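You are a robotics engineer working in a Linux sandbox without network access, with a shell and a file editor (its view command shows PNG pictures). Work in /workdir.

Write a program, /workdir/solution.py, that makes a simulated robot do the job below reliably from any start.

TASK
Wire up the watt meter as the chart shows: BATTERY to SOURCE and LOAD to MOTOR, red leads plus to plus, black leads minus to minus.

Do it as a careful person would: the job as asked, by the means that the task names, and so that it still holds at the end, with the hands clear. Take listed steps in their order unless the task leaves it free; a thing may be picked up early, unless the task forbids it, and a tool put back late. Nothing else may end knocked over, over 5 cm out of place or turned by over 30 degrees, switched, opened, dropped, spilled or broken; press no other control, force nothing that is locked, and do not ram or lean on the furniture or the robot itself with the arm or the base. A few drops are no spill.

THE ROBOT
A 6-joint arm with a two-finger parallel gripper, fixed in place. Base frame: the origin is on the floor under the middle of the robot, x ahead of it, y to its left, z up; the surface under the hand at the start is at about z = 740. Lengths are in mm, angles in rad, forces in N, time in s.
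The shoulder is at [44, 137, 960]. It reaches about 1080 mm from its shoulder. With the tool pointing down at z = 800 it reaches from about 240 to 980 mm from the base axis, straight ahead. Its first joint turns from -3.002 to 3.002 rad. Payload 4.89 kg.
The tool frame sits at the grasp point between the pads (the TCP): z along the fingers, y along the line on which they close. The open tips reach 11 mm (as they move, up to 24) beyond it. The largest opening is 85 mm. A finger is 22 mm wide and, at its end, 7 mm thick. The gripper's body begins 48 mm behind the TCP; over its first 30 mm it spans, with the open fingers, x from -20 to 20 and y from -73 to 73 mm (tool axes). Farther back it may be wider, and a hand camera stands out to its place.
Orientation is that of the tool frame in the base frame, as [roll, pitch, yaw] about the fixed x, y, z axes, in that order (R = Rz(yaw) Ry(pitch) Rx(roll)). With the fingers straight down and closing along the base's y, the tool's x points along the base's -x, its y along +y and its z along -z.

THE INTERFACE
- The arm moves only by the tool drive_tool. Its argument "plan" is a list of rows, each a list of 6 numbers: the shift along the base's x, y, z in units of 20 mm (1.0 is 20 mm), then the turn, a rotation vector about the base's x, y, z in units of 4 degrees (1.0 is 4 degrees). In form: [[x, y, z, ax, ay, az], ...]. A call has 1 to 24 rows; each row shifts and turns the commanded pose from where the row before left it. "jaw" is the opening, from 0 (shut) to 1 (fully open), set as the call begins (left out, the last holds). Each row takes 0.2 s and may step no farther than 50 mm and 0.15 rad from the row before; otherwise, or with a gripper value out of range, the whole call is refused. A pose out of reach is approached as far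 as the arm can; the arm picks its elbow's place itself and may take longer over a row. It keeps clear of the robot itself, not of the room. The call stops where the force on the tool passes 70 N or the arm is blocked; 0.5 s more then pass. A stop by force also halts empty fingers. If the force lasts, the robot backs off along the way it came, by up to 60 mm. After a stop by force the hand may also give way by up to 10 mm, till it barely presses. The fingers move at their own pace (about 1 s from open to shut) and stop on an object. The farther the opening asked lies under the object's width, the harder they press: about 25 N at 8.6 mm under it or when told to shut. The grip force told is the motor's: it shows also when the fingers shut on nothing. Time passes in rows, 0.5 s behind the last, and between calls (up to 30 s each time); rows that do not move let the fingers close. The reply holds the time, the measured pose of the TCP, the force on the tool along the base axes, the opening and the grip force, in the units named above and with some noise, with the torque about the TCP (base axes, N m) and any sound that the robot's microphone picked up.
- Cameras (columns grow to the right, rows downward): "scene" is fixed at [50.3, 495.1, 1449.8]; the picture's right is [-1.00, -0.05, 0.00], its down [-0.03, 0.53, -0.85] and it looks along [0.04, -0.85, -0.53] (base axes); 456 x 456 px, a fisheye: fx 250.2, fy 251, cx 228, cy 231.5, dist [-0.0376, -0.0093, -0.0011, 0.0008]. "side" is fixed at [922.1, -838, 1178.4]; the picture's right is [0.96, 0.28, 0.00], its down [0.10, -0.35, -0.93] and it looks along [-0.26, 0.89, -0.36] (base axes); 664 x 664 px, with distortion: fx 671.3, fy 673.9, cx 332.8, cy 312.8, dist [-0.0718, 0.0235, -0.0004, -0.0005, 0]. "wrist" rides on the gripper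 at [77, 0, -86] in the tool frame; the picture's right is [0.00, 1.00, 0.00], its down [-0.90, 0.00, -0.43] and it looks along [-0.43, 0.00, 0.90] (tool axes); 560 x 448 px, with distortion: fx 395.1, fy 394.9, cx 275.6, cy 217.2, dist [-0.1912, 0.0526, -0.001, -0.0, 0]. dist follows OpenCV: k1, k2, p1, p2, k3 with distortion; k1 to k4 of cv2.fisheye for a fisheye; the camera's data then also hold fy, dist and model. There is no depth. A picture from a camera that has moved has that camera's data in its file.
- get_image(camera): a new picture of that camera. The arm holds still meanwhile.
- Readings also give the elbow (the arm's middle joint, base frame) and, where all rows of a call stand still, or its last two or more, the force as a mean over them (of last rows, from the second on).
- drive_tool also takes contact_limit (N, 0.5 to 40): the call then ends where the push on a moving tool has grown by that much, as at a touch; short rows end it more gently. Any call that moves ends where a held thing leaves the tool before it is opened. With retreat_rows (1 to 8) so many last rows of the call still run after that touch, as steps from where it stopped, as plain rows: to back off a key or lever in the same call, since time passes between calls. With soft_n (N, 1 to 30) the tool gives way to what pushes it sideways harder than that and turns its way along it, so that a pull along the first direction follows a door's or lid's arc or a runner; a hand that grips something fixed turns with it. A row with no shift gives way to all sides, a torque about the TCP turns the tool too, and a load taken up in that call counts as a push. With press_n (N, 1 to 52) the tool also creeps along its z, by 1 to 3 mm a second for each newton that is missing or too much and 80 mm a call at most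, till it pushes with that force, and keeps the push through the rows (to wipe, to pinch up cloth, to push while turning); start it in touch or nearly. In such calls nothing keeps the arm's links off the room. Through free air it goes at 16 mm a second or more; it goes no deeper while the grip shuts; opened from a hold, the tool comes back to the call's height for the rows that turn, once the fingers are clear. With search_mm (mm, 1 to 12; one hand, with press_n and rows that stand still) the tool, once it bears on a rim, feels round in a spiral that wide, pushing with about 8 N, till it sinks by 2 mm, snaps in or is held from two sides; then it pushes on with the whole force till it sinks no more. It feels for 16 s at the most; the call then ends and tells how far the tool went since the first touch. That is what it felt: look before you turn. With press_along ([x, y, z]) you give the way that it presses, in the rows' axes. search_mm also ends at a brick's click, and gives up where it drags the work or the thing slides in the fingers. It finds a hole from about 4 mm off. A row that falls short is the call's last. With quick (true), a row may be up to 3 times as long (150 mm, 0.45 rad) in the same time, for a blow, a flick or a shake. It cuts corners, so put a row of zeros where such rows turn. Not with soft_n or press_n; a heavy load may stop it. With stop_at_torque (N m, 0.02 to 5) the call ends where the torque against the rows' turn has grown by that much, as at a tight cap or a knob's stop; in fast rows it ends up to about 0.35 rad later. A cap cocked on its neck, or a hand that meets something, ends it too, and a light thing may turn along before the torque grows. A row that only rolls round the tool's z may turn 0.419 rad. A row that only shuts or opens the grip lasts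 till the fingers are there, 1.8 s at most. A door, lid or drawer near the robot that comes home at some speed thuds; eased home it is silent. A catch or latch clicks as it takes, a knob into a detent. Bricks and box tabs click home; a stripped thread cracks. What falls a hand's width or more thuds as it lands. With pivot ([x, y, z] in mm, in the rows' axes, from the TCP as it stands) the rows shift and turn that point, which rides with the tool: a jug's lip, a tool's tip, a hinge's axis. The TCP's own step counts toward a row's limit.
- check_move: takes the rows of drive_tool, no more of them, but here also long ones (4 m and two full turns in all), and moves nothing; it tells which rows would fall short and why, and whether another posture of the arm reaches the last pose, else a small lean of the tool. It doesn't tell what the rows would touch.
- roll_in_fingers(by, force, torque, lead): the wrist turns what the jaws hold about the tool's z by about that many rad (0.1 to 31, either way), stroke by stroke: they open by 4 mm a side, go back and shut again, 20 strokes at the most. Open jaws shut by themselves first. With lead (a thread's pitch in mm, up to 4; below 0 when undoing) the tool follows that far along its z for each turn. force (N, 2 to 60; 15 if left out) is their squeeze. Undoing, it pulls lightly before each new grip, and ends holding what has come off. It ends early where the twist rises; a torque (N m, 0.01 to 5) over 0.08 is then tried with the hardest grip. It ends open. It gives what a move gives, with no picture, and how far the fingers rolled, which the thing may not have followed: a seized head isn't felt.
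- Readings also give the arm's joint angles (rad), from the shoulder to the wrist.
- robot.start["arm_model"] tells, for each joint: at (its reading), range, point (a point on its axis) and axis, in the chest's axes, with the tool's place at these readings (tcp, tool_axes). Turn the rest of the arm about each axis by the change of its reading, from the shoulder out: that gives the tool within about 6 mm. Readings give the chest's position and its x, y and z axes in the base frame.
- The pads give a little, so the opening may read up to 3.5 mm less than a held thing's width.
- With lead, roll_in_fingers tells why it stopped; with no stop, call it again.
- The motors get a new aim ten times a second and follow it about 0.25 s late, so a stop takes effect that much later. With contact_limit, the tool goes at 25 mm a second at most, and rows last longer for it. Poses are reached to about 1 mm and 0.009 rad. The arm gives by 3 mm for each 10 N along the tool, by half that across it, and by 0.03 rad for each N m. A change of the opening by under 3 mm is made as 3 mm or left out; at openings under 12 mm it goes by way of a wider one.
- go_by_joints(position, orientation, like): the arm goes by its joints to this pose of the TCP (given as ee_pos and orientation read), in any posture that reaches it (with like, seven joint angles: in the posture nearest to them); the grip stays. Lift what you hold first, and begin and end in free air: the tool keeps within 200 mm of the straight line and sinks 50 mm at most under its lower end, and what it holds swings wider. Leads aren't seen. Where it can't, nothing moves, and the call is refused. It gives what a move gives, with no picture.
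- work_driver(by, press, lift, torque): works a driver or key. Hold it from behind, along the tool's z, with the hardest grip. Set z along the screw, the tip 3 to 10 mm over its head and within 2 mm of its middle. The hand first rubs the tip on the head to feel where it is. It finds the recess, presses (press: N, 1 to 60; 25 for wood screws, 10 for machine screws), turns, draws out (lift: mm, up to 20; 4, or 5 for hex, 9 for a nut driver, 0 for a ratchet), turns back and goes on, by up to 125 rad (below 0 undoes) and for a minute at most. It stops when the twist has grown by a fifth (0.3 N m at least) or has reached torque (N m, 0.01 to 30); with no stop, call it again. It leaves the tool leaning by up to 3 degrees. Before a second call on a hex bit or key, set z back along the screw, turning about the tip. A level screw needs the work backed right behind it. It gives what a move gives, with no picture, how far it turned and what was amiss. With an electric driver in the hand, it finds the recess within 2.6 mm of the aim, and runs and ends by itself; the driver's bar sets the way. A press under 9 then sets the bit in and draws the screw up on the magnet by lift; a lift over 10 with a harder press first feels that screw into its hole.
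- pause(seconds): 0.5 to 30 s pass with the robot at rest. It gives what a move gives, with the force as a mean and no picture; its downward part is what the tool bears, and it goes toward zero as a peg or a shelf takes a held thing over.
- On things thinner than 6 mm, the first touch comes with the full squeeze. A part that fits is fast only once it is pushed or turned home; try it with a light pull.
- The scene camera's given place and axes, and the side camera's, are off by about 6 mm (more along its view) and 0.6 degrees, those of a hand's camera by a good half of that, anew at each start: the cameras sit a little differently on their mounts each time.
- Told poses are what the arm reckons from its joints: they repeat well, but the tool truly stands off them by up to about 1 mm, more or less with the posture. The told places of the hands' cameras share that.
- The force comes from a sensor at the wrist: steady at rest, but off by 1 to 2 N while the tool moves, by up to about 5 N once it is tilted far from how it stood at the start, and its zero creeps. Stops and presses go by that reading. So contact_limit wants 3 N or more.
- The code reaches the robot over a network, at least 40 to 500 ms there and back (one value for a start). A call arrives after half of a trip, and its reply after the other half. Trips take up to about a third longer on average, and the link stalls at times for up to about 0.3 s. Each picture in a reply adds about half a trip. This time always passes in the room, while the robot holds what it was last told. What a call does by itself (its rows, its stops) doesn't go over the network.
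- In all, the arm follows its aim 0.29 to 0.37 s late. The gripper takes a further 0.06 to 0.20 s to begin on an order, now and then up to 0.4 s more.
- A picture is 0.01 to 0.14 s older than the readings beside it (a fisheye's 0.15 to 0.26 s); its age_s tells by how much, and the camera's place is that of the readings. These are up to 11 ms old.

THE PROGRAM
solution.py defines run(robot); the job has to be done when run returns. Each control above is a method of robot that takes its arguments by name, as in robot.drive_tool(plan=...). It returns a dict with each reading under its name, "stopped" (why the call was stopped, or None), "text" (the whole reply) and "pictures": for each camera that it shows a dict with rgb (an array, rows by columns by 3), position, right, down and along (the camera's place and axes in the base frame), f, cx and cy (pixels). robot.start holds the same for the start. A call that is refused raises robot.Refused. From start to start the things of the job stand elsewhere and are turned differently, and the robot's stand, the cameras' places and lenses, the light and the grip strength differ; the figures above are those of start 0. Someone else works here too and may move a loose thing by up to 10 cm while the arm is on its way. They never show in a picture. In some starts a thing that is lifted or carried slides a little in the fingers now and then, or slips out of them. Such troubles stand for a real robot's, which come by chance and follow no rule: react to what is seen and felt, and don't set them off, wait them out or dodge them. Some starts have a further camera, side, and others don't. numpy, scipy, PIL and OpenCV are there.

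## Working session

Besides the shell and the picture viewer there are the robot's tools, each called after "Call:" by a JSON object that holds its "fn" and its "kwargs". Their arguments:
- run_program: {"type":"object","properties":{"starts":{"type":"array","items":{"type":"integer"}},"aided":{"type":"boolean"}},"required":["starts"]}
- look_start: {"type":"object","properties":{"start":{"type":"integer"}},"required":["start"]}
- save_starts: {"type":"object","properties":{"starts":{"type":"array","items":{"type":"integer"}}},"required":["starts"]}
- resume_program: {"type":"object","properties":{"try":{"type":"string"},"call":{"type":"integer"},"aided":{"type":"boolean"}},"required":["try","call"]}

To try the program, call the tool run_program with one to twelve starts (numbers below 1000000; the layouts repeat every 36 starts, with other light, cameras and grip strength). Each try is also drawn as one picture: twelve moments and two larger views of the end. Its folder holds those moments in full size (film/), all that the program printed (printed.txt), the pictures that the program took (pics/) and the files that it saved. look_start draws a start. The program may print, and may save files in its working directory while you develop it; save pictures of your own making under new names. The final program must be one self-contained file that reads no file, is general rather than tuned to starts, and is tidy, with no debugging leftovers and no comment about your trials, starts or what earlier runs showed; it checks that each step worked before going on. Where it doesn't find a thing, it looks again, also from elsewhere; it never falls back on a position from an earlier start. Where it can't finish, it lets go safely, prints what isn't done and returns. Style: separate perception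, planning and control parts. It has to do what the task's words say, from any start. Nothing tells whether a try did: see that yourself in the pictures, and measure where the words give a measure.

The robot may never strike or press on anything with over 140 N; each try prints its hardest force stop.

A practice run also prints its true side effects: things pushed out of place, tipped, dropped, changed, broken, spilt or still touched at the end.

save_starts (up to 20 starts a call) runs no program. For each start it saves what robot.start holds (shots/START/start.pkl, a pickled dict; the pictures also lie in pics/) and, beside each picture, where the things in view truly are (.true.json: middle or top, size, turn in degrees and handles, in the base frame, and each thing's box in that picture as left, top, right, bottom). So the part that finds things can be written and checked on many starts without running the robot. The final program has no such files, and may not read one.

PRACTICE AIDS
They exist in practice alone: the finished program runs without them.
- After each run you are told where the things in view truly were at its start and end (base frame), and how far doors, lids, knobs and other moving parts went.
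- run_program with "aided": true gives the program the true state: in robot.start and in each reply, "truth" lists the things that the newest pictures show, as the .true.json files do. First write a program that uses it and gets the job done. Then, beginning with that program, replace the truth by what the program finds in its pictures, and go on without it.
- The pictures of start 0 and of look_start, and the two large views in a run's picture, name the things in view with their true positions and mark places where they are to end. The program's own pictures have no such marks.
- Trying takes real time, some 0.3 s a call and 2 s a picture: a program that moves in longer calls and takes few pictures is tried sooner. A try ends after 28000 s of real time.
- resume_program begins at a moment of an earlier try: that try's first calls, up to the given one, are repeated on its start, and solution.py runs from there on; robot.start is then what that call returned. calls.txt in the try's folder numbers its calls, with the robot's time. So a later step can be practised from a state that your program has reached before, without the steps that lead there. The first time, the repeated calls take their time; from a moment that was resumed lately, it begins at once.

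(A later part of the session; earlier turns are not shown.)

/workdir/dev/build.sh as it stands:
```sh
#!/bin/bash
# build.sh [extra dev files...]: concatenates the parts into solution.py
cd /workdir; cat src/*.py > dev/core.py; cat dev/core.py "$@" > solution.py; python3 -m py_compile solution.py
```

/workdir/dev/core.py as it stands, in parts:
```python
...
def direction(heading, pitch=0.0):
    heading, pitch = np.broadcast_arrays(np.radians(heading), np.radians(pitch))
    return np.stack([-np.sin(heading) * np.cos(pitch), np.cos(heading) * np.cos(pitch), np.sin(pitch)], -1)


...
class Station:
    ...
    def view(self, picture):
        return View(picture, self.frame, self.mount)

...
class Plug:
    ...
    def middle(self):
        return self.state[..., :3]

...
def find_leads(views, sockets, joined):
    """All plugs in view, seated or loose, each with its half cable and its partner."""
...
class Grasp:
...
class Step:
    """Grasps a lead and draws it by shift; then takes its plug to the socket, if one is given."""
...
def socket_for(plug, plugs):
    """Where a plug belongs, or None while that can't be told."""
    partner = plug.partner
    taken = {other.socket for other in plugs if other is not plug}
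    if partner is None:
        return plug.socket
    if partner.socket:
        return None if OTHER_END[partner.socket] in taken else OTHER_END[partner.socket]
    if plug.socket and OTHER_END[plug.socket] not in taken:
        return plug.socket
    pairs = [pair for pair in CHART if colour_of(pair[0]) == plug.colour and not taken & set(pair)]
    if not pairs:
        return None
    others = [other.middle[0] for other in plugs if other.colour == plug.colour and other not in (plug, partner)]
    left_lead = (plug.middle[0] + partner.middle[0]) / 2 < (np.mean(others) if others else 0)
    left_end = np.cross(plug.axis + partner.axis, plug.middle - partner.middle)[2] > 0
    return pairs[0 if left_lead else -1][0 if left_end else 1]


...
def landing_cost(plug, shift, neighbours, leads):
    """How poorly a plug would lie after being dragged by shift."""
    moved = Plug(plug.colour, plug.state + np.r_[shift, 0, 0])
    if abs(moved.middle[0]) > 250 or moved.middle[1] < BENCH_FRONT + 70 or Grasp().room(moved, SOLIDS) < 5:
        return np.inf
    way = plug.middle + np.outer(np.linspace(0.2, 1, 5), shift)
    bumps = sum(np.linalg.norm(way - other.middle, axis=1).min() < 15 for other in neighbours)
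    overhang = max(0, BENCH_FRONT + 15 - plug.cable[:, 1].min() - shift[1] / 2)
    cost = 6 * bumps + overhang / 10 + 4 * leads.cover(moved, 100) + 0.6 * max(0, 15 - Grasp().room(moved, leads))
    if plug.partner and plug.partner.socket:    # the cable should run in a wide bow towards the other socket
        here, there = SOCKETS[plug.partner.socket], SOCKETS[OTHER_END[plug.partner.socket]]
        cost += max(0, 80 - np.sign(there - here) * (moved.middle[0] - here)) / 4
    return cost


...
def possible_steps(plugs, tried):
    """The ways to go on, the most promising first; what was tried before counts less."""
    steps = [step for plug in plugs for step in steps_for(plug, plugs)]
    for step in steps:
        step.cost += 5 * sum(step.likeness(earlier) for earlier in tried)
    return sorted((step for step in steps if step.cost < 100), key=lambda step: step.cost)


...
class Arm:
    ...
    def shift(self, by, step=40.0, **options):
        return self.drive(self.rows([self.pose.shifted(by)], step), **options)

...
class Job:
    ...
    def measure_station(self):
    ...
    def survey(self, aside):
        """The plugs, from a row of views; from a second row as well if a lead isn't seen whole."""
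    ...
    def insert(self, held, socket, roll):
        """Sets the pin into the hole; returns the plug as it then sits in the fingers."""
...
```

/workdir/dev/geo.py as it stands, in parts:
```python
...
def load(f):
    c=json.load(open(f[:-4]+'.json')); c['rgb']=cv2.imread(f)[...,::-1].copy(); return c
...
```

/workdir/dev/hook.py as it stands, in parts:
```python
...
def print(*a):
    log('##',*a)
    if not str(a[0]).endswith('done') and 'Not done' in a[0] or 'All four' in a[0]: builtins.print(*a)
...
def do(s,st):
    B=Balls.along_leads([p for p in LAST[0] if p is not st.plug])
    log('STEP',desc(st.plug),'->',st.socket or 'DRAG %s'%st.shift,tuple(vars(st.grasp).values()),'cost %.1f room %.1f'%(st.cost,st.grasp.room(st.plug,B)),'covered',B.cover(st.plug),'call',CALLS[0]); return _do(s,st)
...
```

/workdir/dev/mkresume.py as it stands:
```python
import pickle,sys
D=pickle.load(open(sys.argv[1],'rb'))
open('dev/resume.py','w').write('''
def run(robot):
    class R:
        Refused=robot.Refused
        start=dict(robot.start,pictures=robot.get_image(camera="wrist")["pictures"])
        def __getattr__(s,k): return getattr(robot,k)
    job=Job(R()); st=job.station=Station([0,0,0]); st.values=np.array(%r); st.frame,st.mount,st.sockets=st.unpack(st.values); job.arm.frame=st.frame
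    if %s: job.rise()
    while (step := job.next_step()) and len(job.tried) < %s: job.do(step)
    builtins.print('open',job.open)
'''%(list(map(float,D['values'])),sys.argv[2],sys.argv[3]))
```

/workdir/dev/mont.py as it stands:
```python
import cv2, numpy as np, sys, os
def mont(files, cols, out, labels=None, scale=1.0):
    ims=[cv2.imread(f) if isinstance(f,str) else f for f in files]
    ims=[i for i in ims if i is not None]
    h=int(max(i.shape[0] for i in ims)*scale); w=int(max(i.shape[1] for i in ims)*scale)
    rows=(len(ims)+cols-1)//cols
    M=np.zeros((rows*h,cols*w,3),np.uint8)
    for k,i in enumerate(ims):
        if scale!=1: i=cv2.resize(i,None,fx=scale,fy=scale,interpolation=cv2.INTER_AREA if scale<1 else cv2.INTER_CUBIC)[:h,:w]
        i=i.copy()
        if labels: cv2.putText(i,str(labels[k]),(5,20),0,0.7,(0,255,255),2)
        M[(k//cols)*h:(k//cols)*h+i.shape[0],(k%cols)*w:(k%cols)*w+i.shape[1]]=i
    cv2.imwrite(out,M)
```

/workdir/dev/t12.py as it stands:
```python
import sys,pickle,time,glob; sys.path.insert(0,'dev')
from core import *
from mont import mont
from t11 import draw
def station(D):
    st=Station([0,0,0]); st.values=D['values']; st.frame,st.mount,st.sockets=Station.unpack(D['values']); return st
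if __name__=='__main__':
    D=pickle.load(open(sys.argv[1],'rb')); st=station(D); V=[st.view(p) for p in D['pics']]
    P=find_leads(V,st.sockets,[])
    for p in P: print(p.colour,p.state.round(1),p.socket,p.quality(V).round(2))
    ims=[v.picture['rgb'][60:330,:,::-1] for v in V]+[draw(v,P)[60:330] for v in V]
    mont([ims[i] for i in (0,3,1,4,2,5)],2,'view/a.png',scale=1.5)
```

View /workdir/view/b.png

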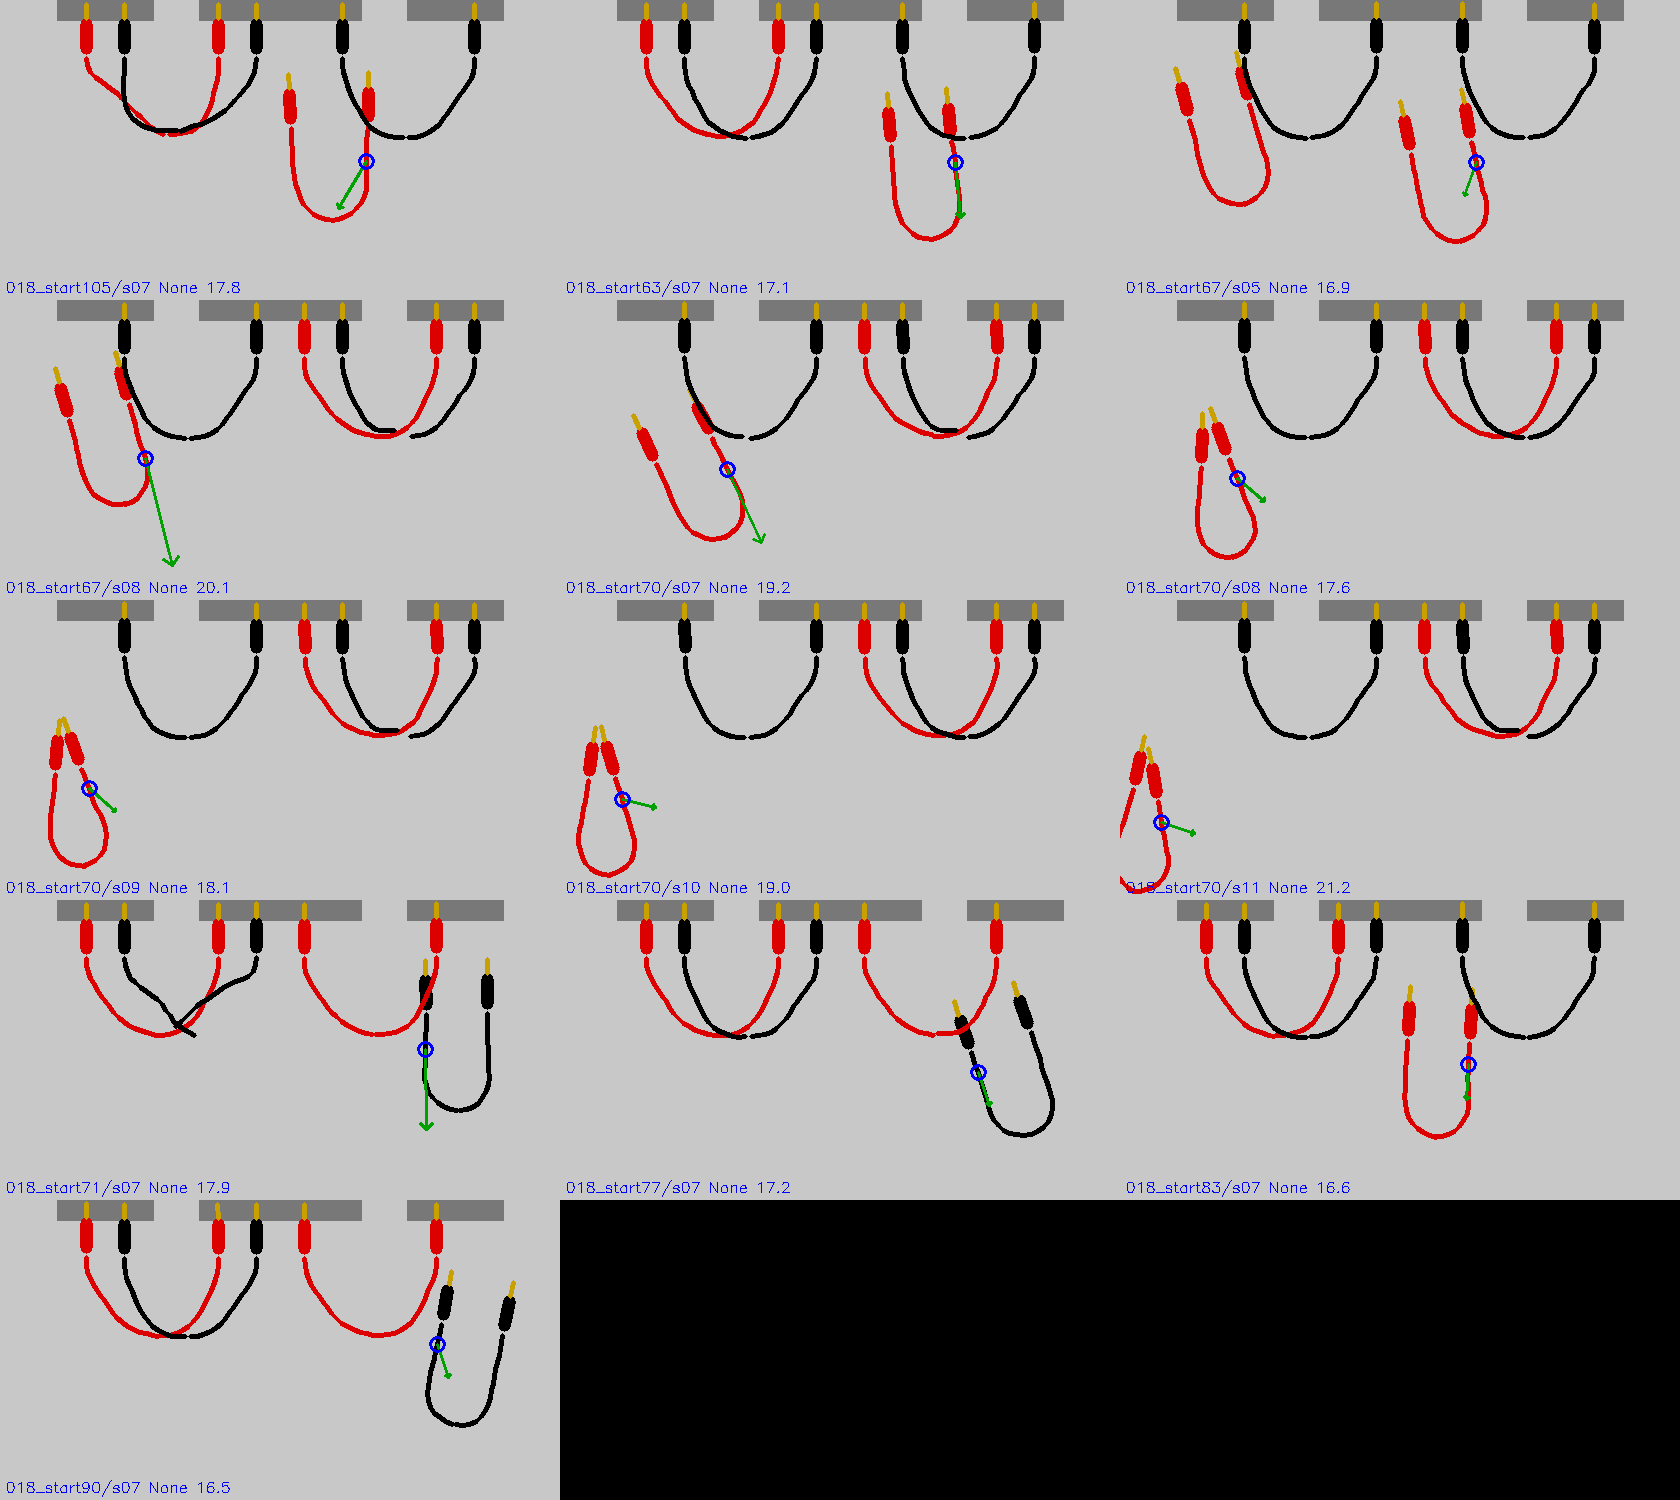

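View /workdir/view/a.png

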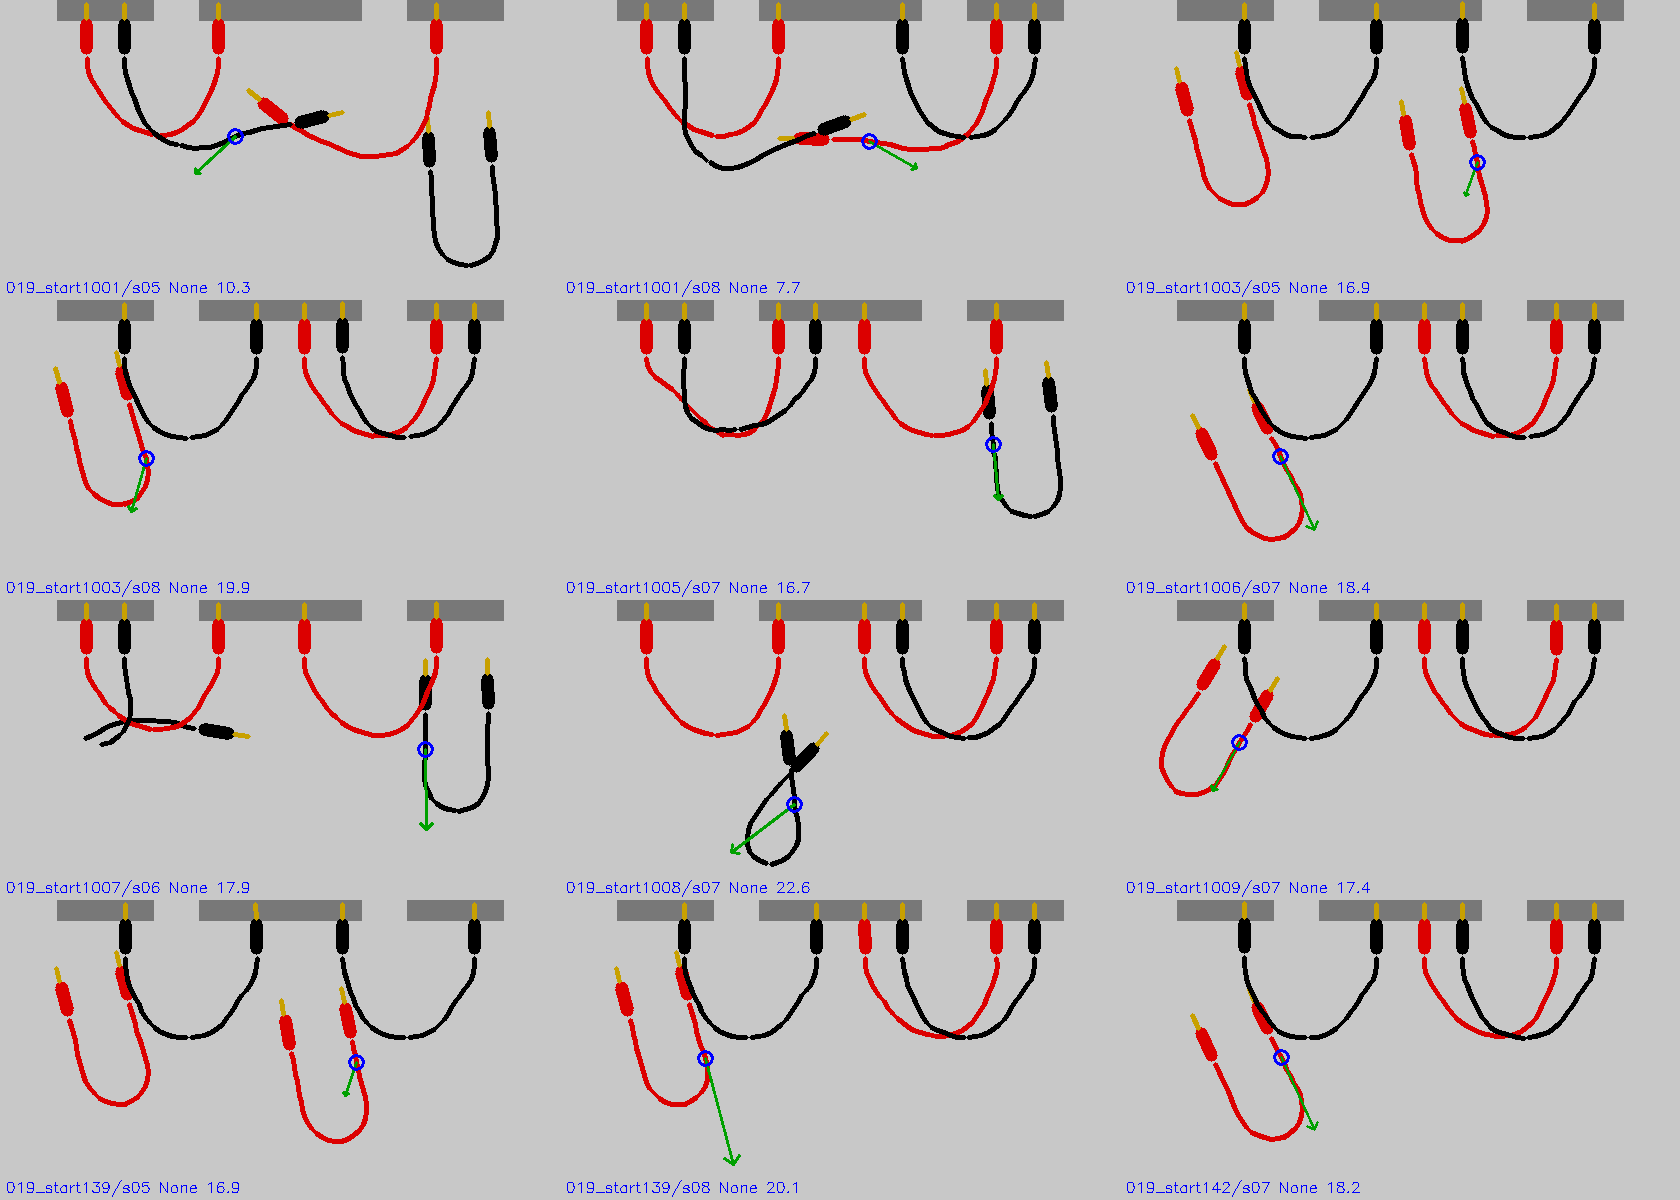

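Call:
{"fn": "resume_program", "kwargs": {"try": "021_start82", "call": 386, "aided": true}}

```text
start 82: the program ran to its end; ended at 780 s after 62 calls; force stops 0; side effects: none; picture: runs/024_start82/film.png
truly, at the start (base frame, mm): red test lead middle [575.0, -46.0, 743.0]; red banana plug middle [605.0, 35.0, 746.0], turned -41.0 degrees; red banana plug middle [651.0, -6.0, 746.0], turned -41.0 degrees; black test lead middle [672.0, -111.0, 743.0]; black banana plug middle [745.0, -65.0, 746.0], turned -79.0 degrees; black banana plug middle [757.0, -125.0, 746.0], turned -79.0 degrees; red test lead middle [745.0, -201.0, 743.0]; red banana plug middle [813.0, -148.0, 746.0], turned -73.0 degrees; red banana plug middle [831.0, -208.0, 746.0], turned -73.0 degrees; black test lead middle [820.0, -314.0, 743.0]; black banana plug middle [861.0, -238.0, 746.0], turned -49.0 degrees; black banana plug middle [901.0, -284.0, 746.0], turned -49.0 degrees; large motor bell middle [453.0, 71.0, 756.0], turned -45.0 degrees; copper stator middle [541.0, 152.0, 751.0], turned -45.0 degrees; brass nut middle [368.0, 113.0, 747.0], turned -45.0 degrees; wiring chart middle [957.0, 24.0, 873.0], turned -45.0 degrees
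truly, at the end (base frame, mm): red test lead middle [692.0, -70.0, 765.0]; red banana plug middle [691.0, 32.0, 778.0], turned -44.0 degrees; red banana plug middle [784.0, -61.0, 778.0], turned -45.0 degrees; black test lead middle [709.0, -85.0, 766.0]; black banana plug middle [718.0, 6.0, 778.0], turned -45.0 degrees; black banana plug middle [812.0, -88.0, 778.0], turned -46.0 degrees; red test lead middle [841.0, -221.0, 772.0]; red banana plug middle [846.0, -122.0, 778.0], turned -45.0 degrees; red banana plug middle [939.0, -215.0, 778.0], turned -45.0 degrees; black test lead middle [868.0, -248.0, 767.0]; black banana plug middle [873.0, -149.0, 778.0], turned -45.0 degrees; black banana plug middle [966.0, -242.0, 778.0], turned -45.0 degrees; large motor bell middle [453.0, 71.0, 756.0], turned -45.0 degrees; copper stator middle [541.0, 152.0, 751.0], turned -45.0 degrees; wiring chart middle [957.0, 24.0, 873.0], turned -45.0 degrees; brass nut middle [368.0, 113.0, 747.0], turned -45.0 degrees
open []
```

```bash
cd /workdir; d=$(ls -d runs/*_start82 | tail -1); echo $d; grep -E "STEP|##" $d/log.txt | cut -c1-150; python3 dev/t17.py -290 0 $(ls $d/s*.pkl | head -9) >/dev/null; grep -n "SURVEY" runs/021_start84/log.txt | cut -c1-30 | head -12
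```

```text
runs/024_start82
STEP b[-164.6  -39.3    7.5   45.9   -2.5] -> DRAG [ 25.1 -24.4  -0. ] (90, 20, 0.0, 0.0) cost 50.3 room 5.6 covered True call 11
## dragging a black plug clear: stopped in row 10: the force on the tool changed by as much as was asked; the commanded pose now lies on the row's lin
STEP b[-137.6  -39.3    6.5   26.8    0.6] -> SOURCE - (37, 24, 3, 0.0) cost 6.7 room -1.1 covered False call 30
## SOURCE -: done
3:SURVEY 1 call 20 cpu 2.2 8 p
13:SURVEY 2 call 35 cpu 2.4 8 
24:SURVEY 3 call 50 cpu 1.8 8 
34:SURVEY 4 call 65 cpu 1.8 8 
61:SURVEY 5 call 97 cpu 1.8 8 
88:SURVEY 6 call 129 cpu 1.8 8
115:SURVEY 7 call 161 cpu 1.7 
134:SURVEY 8 call 184 cpu 1.7 
166:SURVEY 9 call 213 cpu 1.6 
193:SURVEY 10 call 245 cpu 1.4
205:SURVEY 11 call 261 cpu 1.5
217:SURVEY 12 call 276 cpu 1.6
```

```bash
cd /workdir; grep -n "SURVEY 2[34]" runs/021_start84/log.txt | cut -c1-30; sed -n 466,474p runs/021_start84/calls.txt; python3 dev/mkresume.py runs/021_start84/s24.pkl False 12; dev/build.sh dev/hook.py dev/resume.py
```

```text
347:SURVEY 23 call 443 cpu 1.3
372:SURVEY 24 call 473 cpu 1.4
466 962.0 s drive_tool
467 966.0 s drive_tool
468 968.4 s drive_tool
469 968.8 s get_image
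470 971.0 s drive_tool
471 971.5 s get_image
472 973.8 s drive_tool
473 974.1 s get_image
474 976.3 s check_move
```

Call:
{"fn": "resume_program", "kwargs": {"try": "021_start84", "call": 472, "aided": true}}

```text
start 84: the program ran to its end; ended at 1499 s after 232 calls; force stops 0; side effects: none; picture: runs/025_start84/film.png
truly, at the start (base frame, mm): red test lead middle [265.0, -408.0, 743.0]; red banana plug middle [348.0, -430.0, 746.0], turned -126.0 degrees; red banana plug middle [312.0, -480.0, 746.0], turned -126.0 degrees; black test lead middle [303.0, -530.0, 743.0]; black banana plug middle [388.0, -515.0, 746.0], turned -101.0 degrees; black banana plug middle [376.0, -576.0, 746.0], turned -101.0 degrees; red test lead middle [302.0, -632.0, 743.0]; red banana plug middle [388.0, -624.0, 746.0], turned -106.0 degrees; red banana plug middle [371.0, -683.0, 746.0], turned -106.0 degrees; black test lead middle [249.0, -773.0, 743.0]; black banana plug middle [329.0, -740.0, 746.0], turned -89.0 degrees; black banana plug middle [330.0, -802.0, 746.0], turned -89.0 degrees
truly, at the end (base frame, mm): red test lead middle [389.0, -482.0, 767.0]; red banana plug middle [462.0, -416.0, 778.0], turned -90.0 degrees; red banana plug middle [462.0, -548.0, 778.0], turned -90.0 degrees; black test lead middle [389.0, -520.0, 763.0]; black banana plug middle [462.0, -454.0, 778.0], turned -90.0 degrees; black banana plug middle [462.0, -586.0, 778.0], turned -90.0 degrees; red test lead middle [391.0, -706.0, 763.0]; red banana plug middle [461.0, -634.0, 778.0], turned -90.0 degrees; red banana plug middle [462.0, -766.0, 778.0], turned -90.0 degrees; black test lead middle [397.0, -745.0, 775.0]; black banana plug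 middle [462.0, -804.0, 778.0], turned -90.0 degrees; black banana plug middle [462.0, -672.0, 778.0], turned -90.0 degrees; large motor bell middle [320.0, -220.0, 756.0], turned -90.0 degrees; copper stator middle [440.0, -225.0, 751.0], turned -90.0 degrees; wiring chart middle [644.0, -610.0, 873.0], turned -90.0 degrees; brass nut middle [290.0, -130.0, 747.0], turned -90.0 degrees
open []
```

```bash
cd /workdir; d=$(ls -d runs/*_start84 | tail -1); echo $d; grep -E "STEP|##" $d/log.txt | cut -c1-150; python3 dev/t17.py -20 280 $(ls $d/s*.pkl | head -9) >/dev/null
```

```text
runs/025_start84
STEP b[ 175.4 -195.2    6.    12.    -1.2] -> LOAD - (30, 24, -3, 0.0) cost 36.9 room -6.9 covered False call 7
## LOAD -: something lies under the fingers
STEP b[ 175.6 -194.7    4.    14.5    0. ] -> DRAG [53.2 13.8 -0. ] (90, 20, 0.0, 0.0) cost 42.6 room 4.2 covered False call 22
## dragging a black plug clear: done
STEP b[ 217.9 -185.     5.    27.4    1.2] -> LOAD - (30, 24, -3, 0.0) cost 32.5 room -5.4 covered False call 38
## LOAD -: done
STEP b[ 83.  -27.4  19.  -51.1 -36.2] -> DRAG [ 69.  -85.6  -0. ] (110, 20, 0.0, 0.0) cost 20.3 room 3.9 covered False call 70
## dragging a black plug clear: done
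STEP b[ 104.  -120.    10.   -90.8  -16.9] -> MOTOR - (37, 24, 0, 0.0) cost 9.4 room -2.4 covered False call 86
## MOTOR -: stopped in row 6: the force on the tool changed by as much as was asked; the commanded pose now lies on the row's line, as far along as th
STEP b[ 104.8 -120.7   10.2  -92.6  -16.9] -> DRAG [ -1.6 -35.   -0. ] (110, 20, 0.0, 0.0) cost 19.7 room 7.0 covered False call 107
## dragging a black plug clear: done
STEP b[  97.3 -120.5   10.   -94.5  -16.9] -> DRAG [ -2.7 -34.9  -0. ] (110, 20, 0.0, 0.0) cost 21.9 room 7.1 covered False call 123
## dragging a black plug clear: done
STEP b[  93.  -121.1    9.   -93.9  -15. ] -> MOTOR - (37, 24, 0, 0.0) cost 24.4 room -7.4 covered False call 139
## MOTOR -: stopped in row 1: the force on the tool changed by as much as was asked; the commanded pose now lies on the row's line, as far along as th
STEP b[  93.7 -121.1    7.5  -95.6  -13.8] -> DRAG [ 5.4 54.7 -0. ] (135, 20, 0.0, 0.0) cost 33.0 room 14.9 covered False call 160
## dragging a black plug clear: done
STEP b[  72.1 -118.3    9.5 -111.6  -16.2] -> MOTOR - (37, 24, 3, 0.0) cost 22.0 room -6.2 covered False call 176
## MOTOR -: the plug isn't seen in the fingers
STEP b[  85.  -125.7    9.2 -101.2  -16.2] -> MOTOR - (33, 24, 3, 0.0) cost 12.1 room -3.4 covered False call 200
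## MOTOR -: done
```

View /workdir/view/a.png

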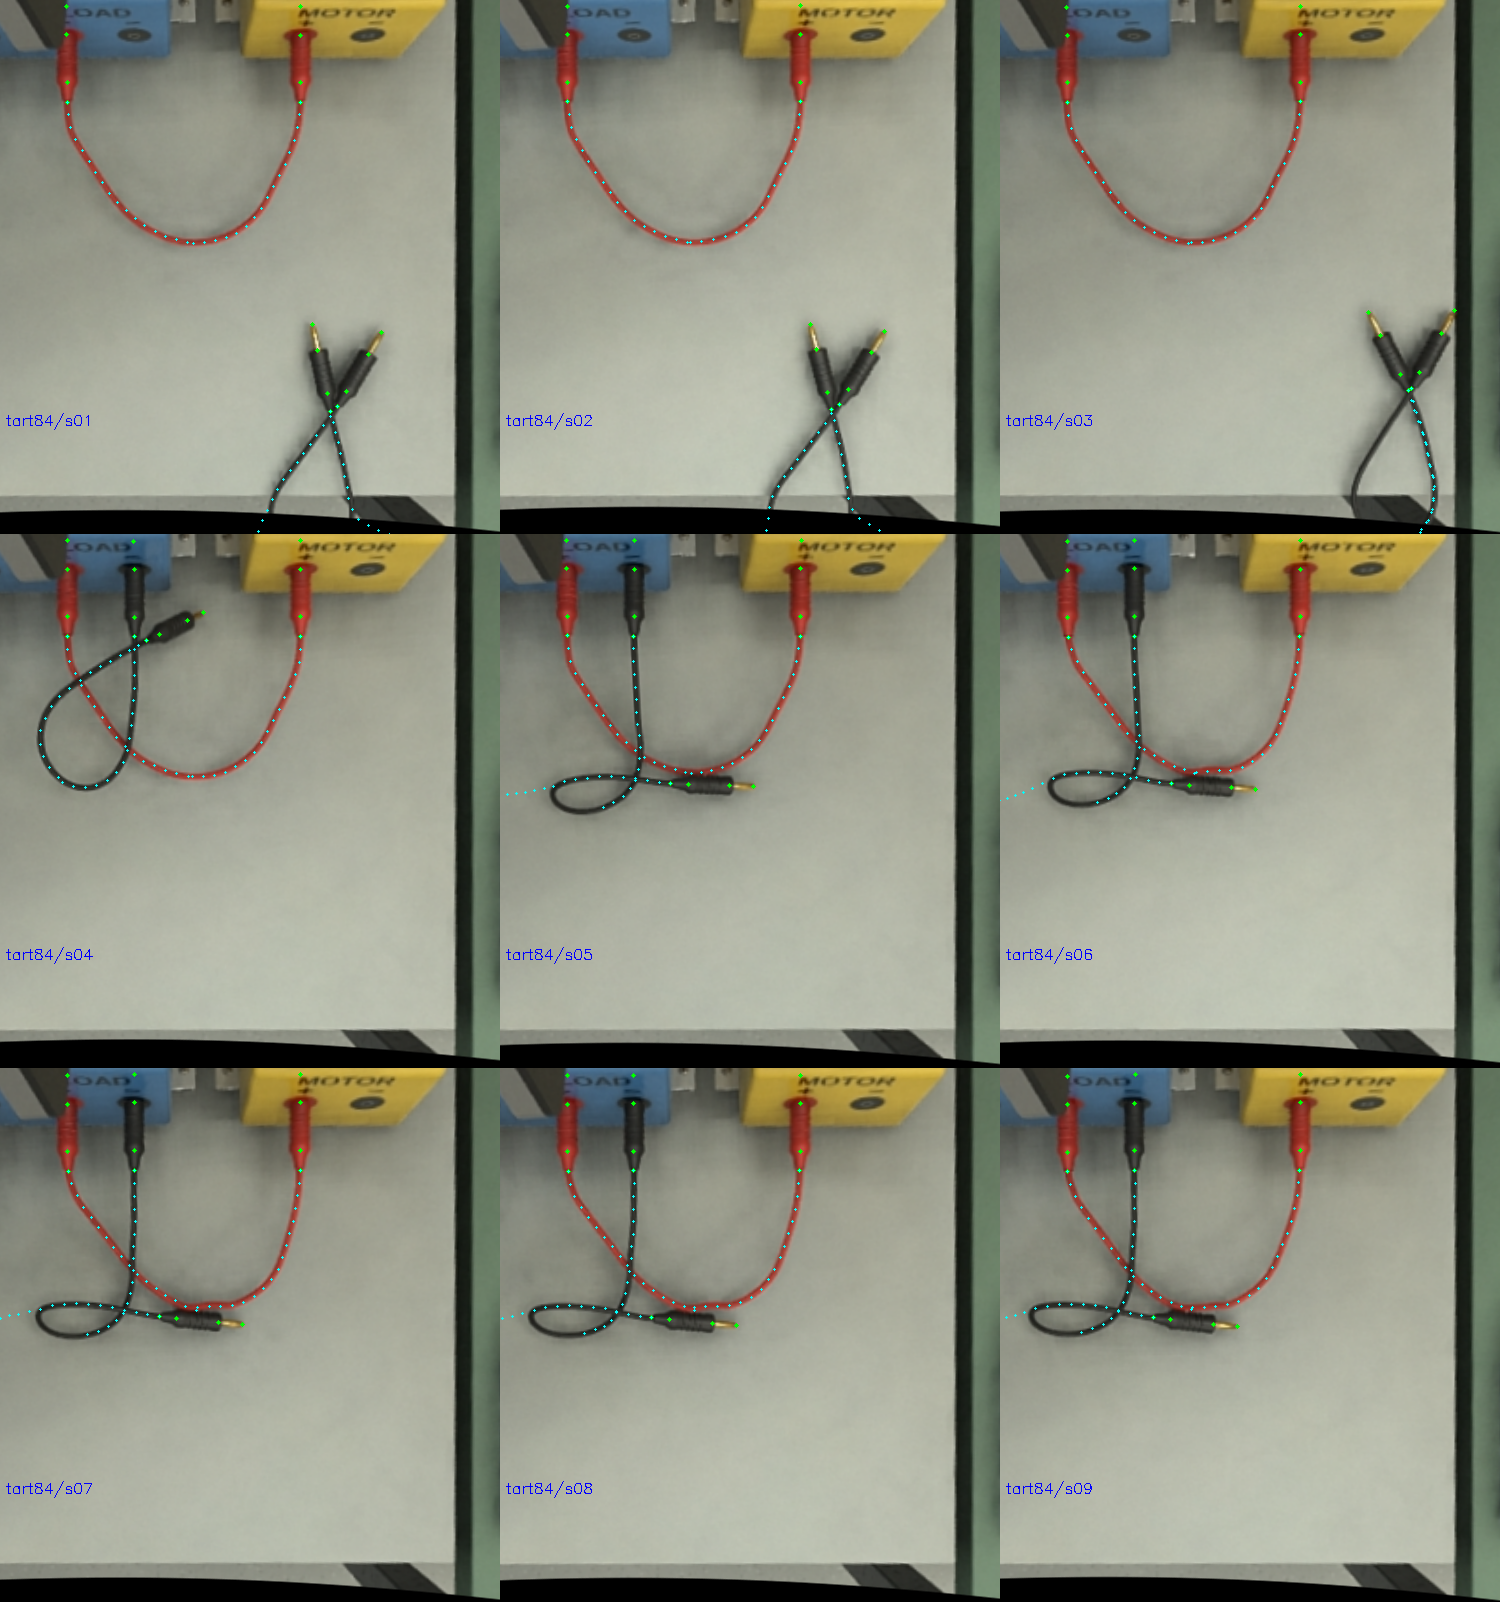

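```bash
cd /workdir; python3 - <<'E'
p='src/40_plan.py'; s=open(p).read()
s=s.replace('''    left_end = np.cross(plug.axis + partner.axis, plug.middle - partner.middle)[2] > 0
''','''    course = np.vstack([plug.tip, plug.cable, partner.cable[::-1], partner.tip])
    left_end = np.cross(course, np.roll(course, -1, axis=0))[:, 2].sum() > 0    # so that the cable keeps no loop
''')
s=s.replace("abs(moved.middle[0]) > 250","abs(moved.middle[0]) > 235")
open(p,'w').write(s)
E
dev/build.sh dev/hook.py dev/resume.py
cat > dev/t27.py <<'E'
import sys,pickle,glob; sys.path.insert(0,'dev')
from core import *
from t12 import station
np.set_printoptions(suppress=True,precision=1,linewidth=200)
n=0
for f in sorted(sum((glob.glob(a) for a in sys.argv[1:]),[])):
    D=pickle.load(open(f,'rb')); st=station(D); V=[st.view(p) for p in D['pics']]; P=find_leads(V,st.sockets,[])
    for p in P:
        q=p.partner
        if q and not p.socket and not q.socket:
            old=np.cross(p.axis+q.axis,p.middle-q.middle)[2]>0
            c=np.vstack([p.tip,p.cable,q.cable[::-1],q.tip]); a=np.cross(c,np.roll(c,-1,axis=0))[:,2].sum()/2; n+=1
            if (a>0)!=old or abs(a)<2500: print(f,p.colour,p.state,old,round(a))
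print(n)
E
python3 dev/t27.py 'runs/019_*/s0[1357].pkl' 'runs/025_*/s0[123].pkl'; python3 - <<'E'
import sys,pickle; sys.path.insert(0,'/workdir/dev')
from core import *
from t12 import station
np.set_printoptions(suppress=True,precision=1,linewidth=200)
for f in ('/workdir/runs/025_start84/s01.pkl','/workdir/runs/019_start1008/s07.pkl'):
    D=pickle.load(open(f,'rb')); st=station(D); V=[st.view(p) for p in D['pics']]; P=find_leads(V,st.sockets,[])
    S=possible_steps(P,[])
    for s in S[:5]+[s for s in S if s.grasp.along==2][:3]: print(s.plug.state,s.socket,s.grasp,s.shift,round(s.cost,1))
E
```

```text
runs/019_start1007/s05.pkl black [-51.9 -97.5   7.5 -45.9  -4.4] True -1224
runs/019_start1007/s05.pkl black [ -47.4 -128.3    5.5 -105.5   -1.9] False 1224
runs/019_start1008/s01.pkl black [ -52.1 -125.9    7.5    7.8   -6.9] True -1890
runs/019_start1008/s01.pkl black [ -34.6 -136.3    7.2  -42.1    1.9] False 1890
runs/019_start1008/s03.pkl black [ -52.3 -125.7    6.8    7.6   -6.2] True -1888
runs/019_start1008/s03.pkl black [ -34.4 -136.1    6.8  -42.1    1.9] False 1888
runs/019_start1008/s05.pkl black [ -52.3 -125.9    6.8    7.1   -6.2] True -1881
runs/019_start1008/s05.pkl black [ -34.7 -136.2    6.8  -42.1    2.5] False 1881
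runs/019_start1008/s07.pkl black [ -52.3 -125.9    7.2    7.1   -7.5] True -1902
runs/019_start1008/s07.pkl black [ -34.8 -136.2    7.2  -42.8    1.9] False 1902
runs/025_start84/s01.pkl black [ 195.6 -195.5    6.5  -32.4   -6.2] False 2698
runs/025_start84/s01.pkl black [ 175.4 -195.2    6.    12.    -1.2] True -2698
runs/025_start84/s02.pkl black [ 197.3 -194.2    6.   -34.2   -8.8] False 2672
runs/025_start84/s02.pkl black [ 175.6 -194.7    4.    14.5    0. ] True -2672
runs/025_start84/s03.pkl black [ 239.5 -183.4    9.5  -26.8    5.6] False -1111
runs/025_start84/s03.pkl black [ 217.9 -185.     5.    27.4    1.2] True 1111
240
[ 195.6 -195.5    6.5  -32.4   -6.2] LOAD - Grasp(along=30, opening=24, aside=3, roll=0.0) [0. 0. 3.] 30.5
[ 195.6 -195.5    6.5  -32.4   -6.2] LOAD - Grasp(along=30, opening=18, aside=0, roll=0.0) [0. 0. 3.] 31.5
[ 195.6 -195.5    6.5  -32.4   -6.2] LOAD - Grasp(along=33, opening=24, aside=3, roll=0.0) [0. 0. 3.] 32.2
[ 195.6 -195.5    6.5  -32.4   -6.2] LOAD - Grasp(along=33, opening=18, aside=0, roll=0.0) [0. 0. 3.] 33.2
[ 195.6 -195.5    6.5  -32.4   -6.2] None Grasp(along=110, opening=20, aside=0.0, roll=0.0) [-67.6  42.8  -0. ] 34.4
[ 195.6 -195.5    6.5  -32.4   -6.2] None Grasp(along=2, opening=20, aside=0.0, roll=0.0) [-67.6  42.8  -0. ] 42.1
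[ 195.6 -195.5    6.5  -32.4   -6.2] None Grasp(along=2, opening=20, aside=0.0, roll=0.0) [-46.5  29.5  -0. ] 49.5
[ 195.6 -195.5    6.5  -32.4   -6.2] None Grasp(along=2, opening=20, aside=0.0, roll=0.0) [-29.6  18.7  -0. ] 54.3
[ -34.8 -136.2    7.2  -42.8    1.9] None Grasp(along=90, opening=20, aside=0.0, roll=0.0) [-52.5 -16.3  -0. ] 20.2
[ -34.8 -136.2    7.2  -42.8    1.9] None Grasp(along=90, opening=20, aside=0.0, roll=0.0) [-76.4 -23.7  -0. ] 20.8
[ -34.8 -136.2    7.2  -42.8    1.9] None Grasp(along=110, opening=20, aside=0.0, roll=0.0) [-52.5 -16.3  -0. ] 21.5
[ -34.8 -136.2    7.2  -42.8    1.9] None Grasp(along=90, opening=20, aside=0.0, roll=0.0) [-105.1  -32.6   -0. ] 22.0
[ -34.8 -136.2    7.2  -42.8    1.9] None Grasp(along=110, opening=20, aside=0.0, roll=0.0) [-76.4 -23.7  -0. ] 22.1
[ -34.8 -136.2    7.2  -42.8    1.9] None Grasp(along=2, opening=20, aside=0.0, roll=0.0) [ 40.4 -37.3  -0. ] 28.8
[ -34.8 -136.2    7.2  -42.8    1.9] None Grasp(along=2, opening=20, aside=0.0, roll=0.0) [ 25.7 -23.8  -0. ] 29.8
[ -34.8 -136.2    7.2  -42.8    1.9] None Grasp(along=2, opening=20, aside=0.0, roll=0.0) [ 58.7 -54.3  -0. ] 30.3
```

```bash
cd /workdir; python3 - <<'E'
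import cv2,numpy as np,glob
F=sorted(glob.glob('runs/019_start1008/pics/*_wrist.png'))
ims=[cv2.imread(F[i]) for i in (0,1,4,9)]+[cv2.imread('start0/pics/000_wrist.png')]
s=cv2.imread('runs/019_start1008/pics/000_scene.png'); ims.append(cv2.resize(s,(560,448)))
cv2.imwrite('view/a.png',np.vstack([np.hstack(ims[:3]),np.hstack(ims[3:])]))
E
ls -d runs/*_start0 runs/*_start36 runs/*_start72 2>/dev/null
```

```text
runs/003_start0
runs/004_start0
runs/006_start0
runs/007_start0
runs/008_start0
runs/011_start0
runs/014_start0
```

View /workdir/view/a.png

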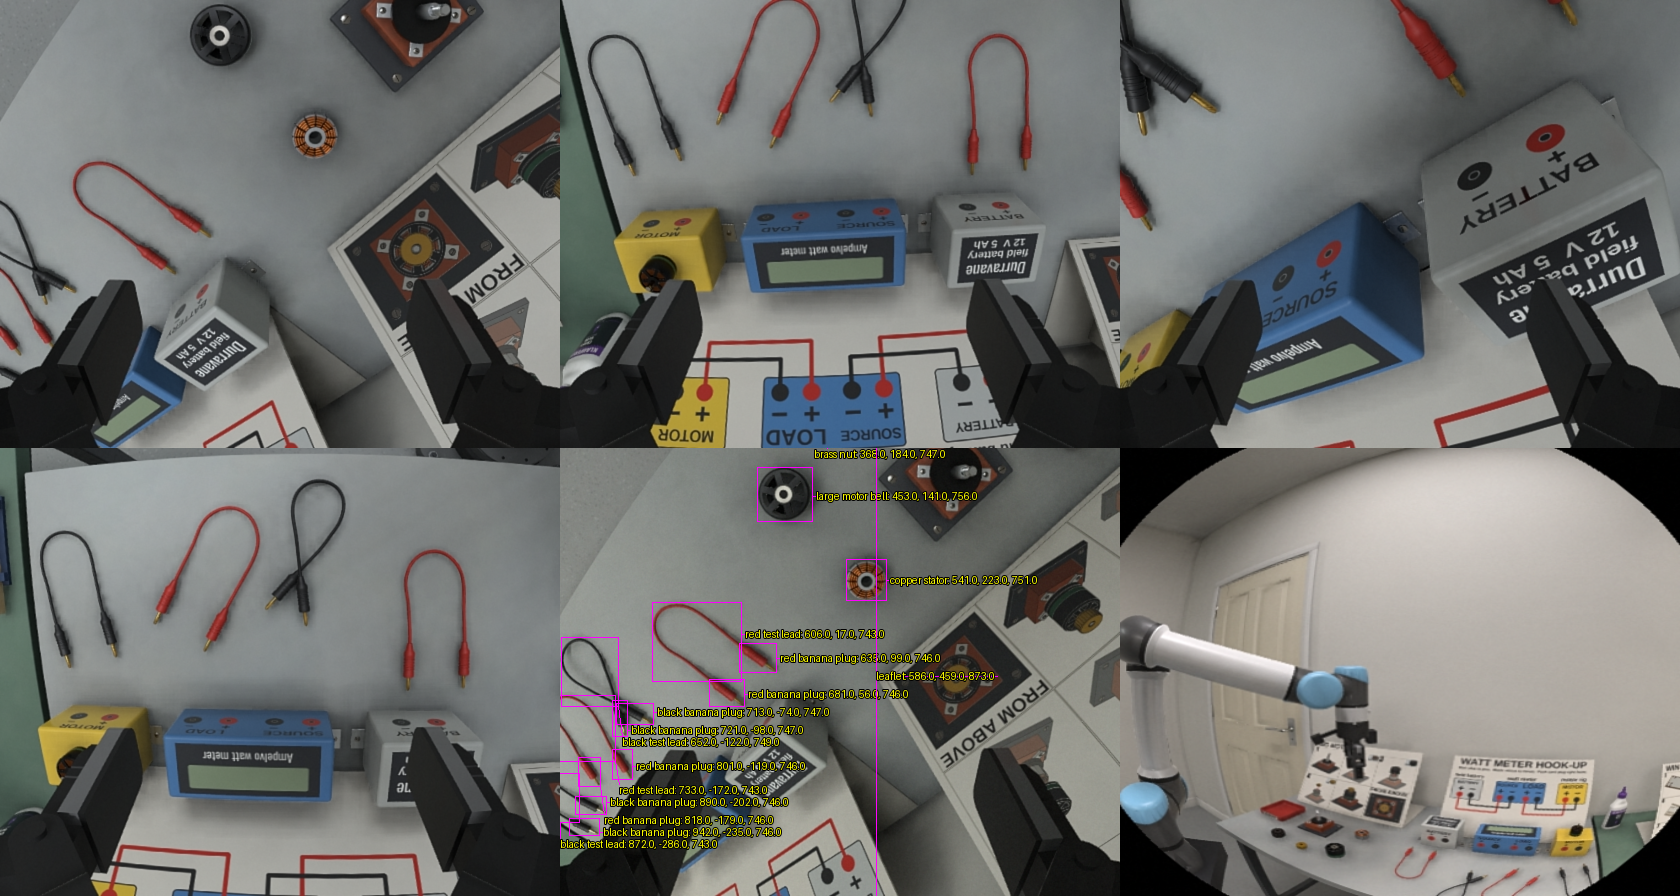

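```bash
cd /workdir; cat > dev/crossed.py <<'E'

def run(robot):
    job=Job(robot); job.measure_station(); P=job.survey(0)
    k=int(robot.start['pictures']['wrist']['rgb'].sum())
    pair=sorted([p for p in P if p.partner and np.linalg.norm(p.middle-p.partner.middle)<30],key=lambda p:p.middle[0])
    which=k%2; ang=(-90,-130,-60)[(k//2)%3]*(1 if which==0 else -1); p=pair[which]
    st=Step(p,Grasp(2,20),-45*direction(p.state[3]+ang),None,0); LAST[0]=P
    builtins.print('variant',which,ang,st.shift.round())
    job.do(st); job.survey(0)
E
dev/build.sh dev/hook.py dev/crossed.py
```

```text
(no output)
```

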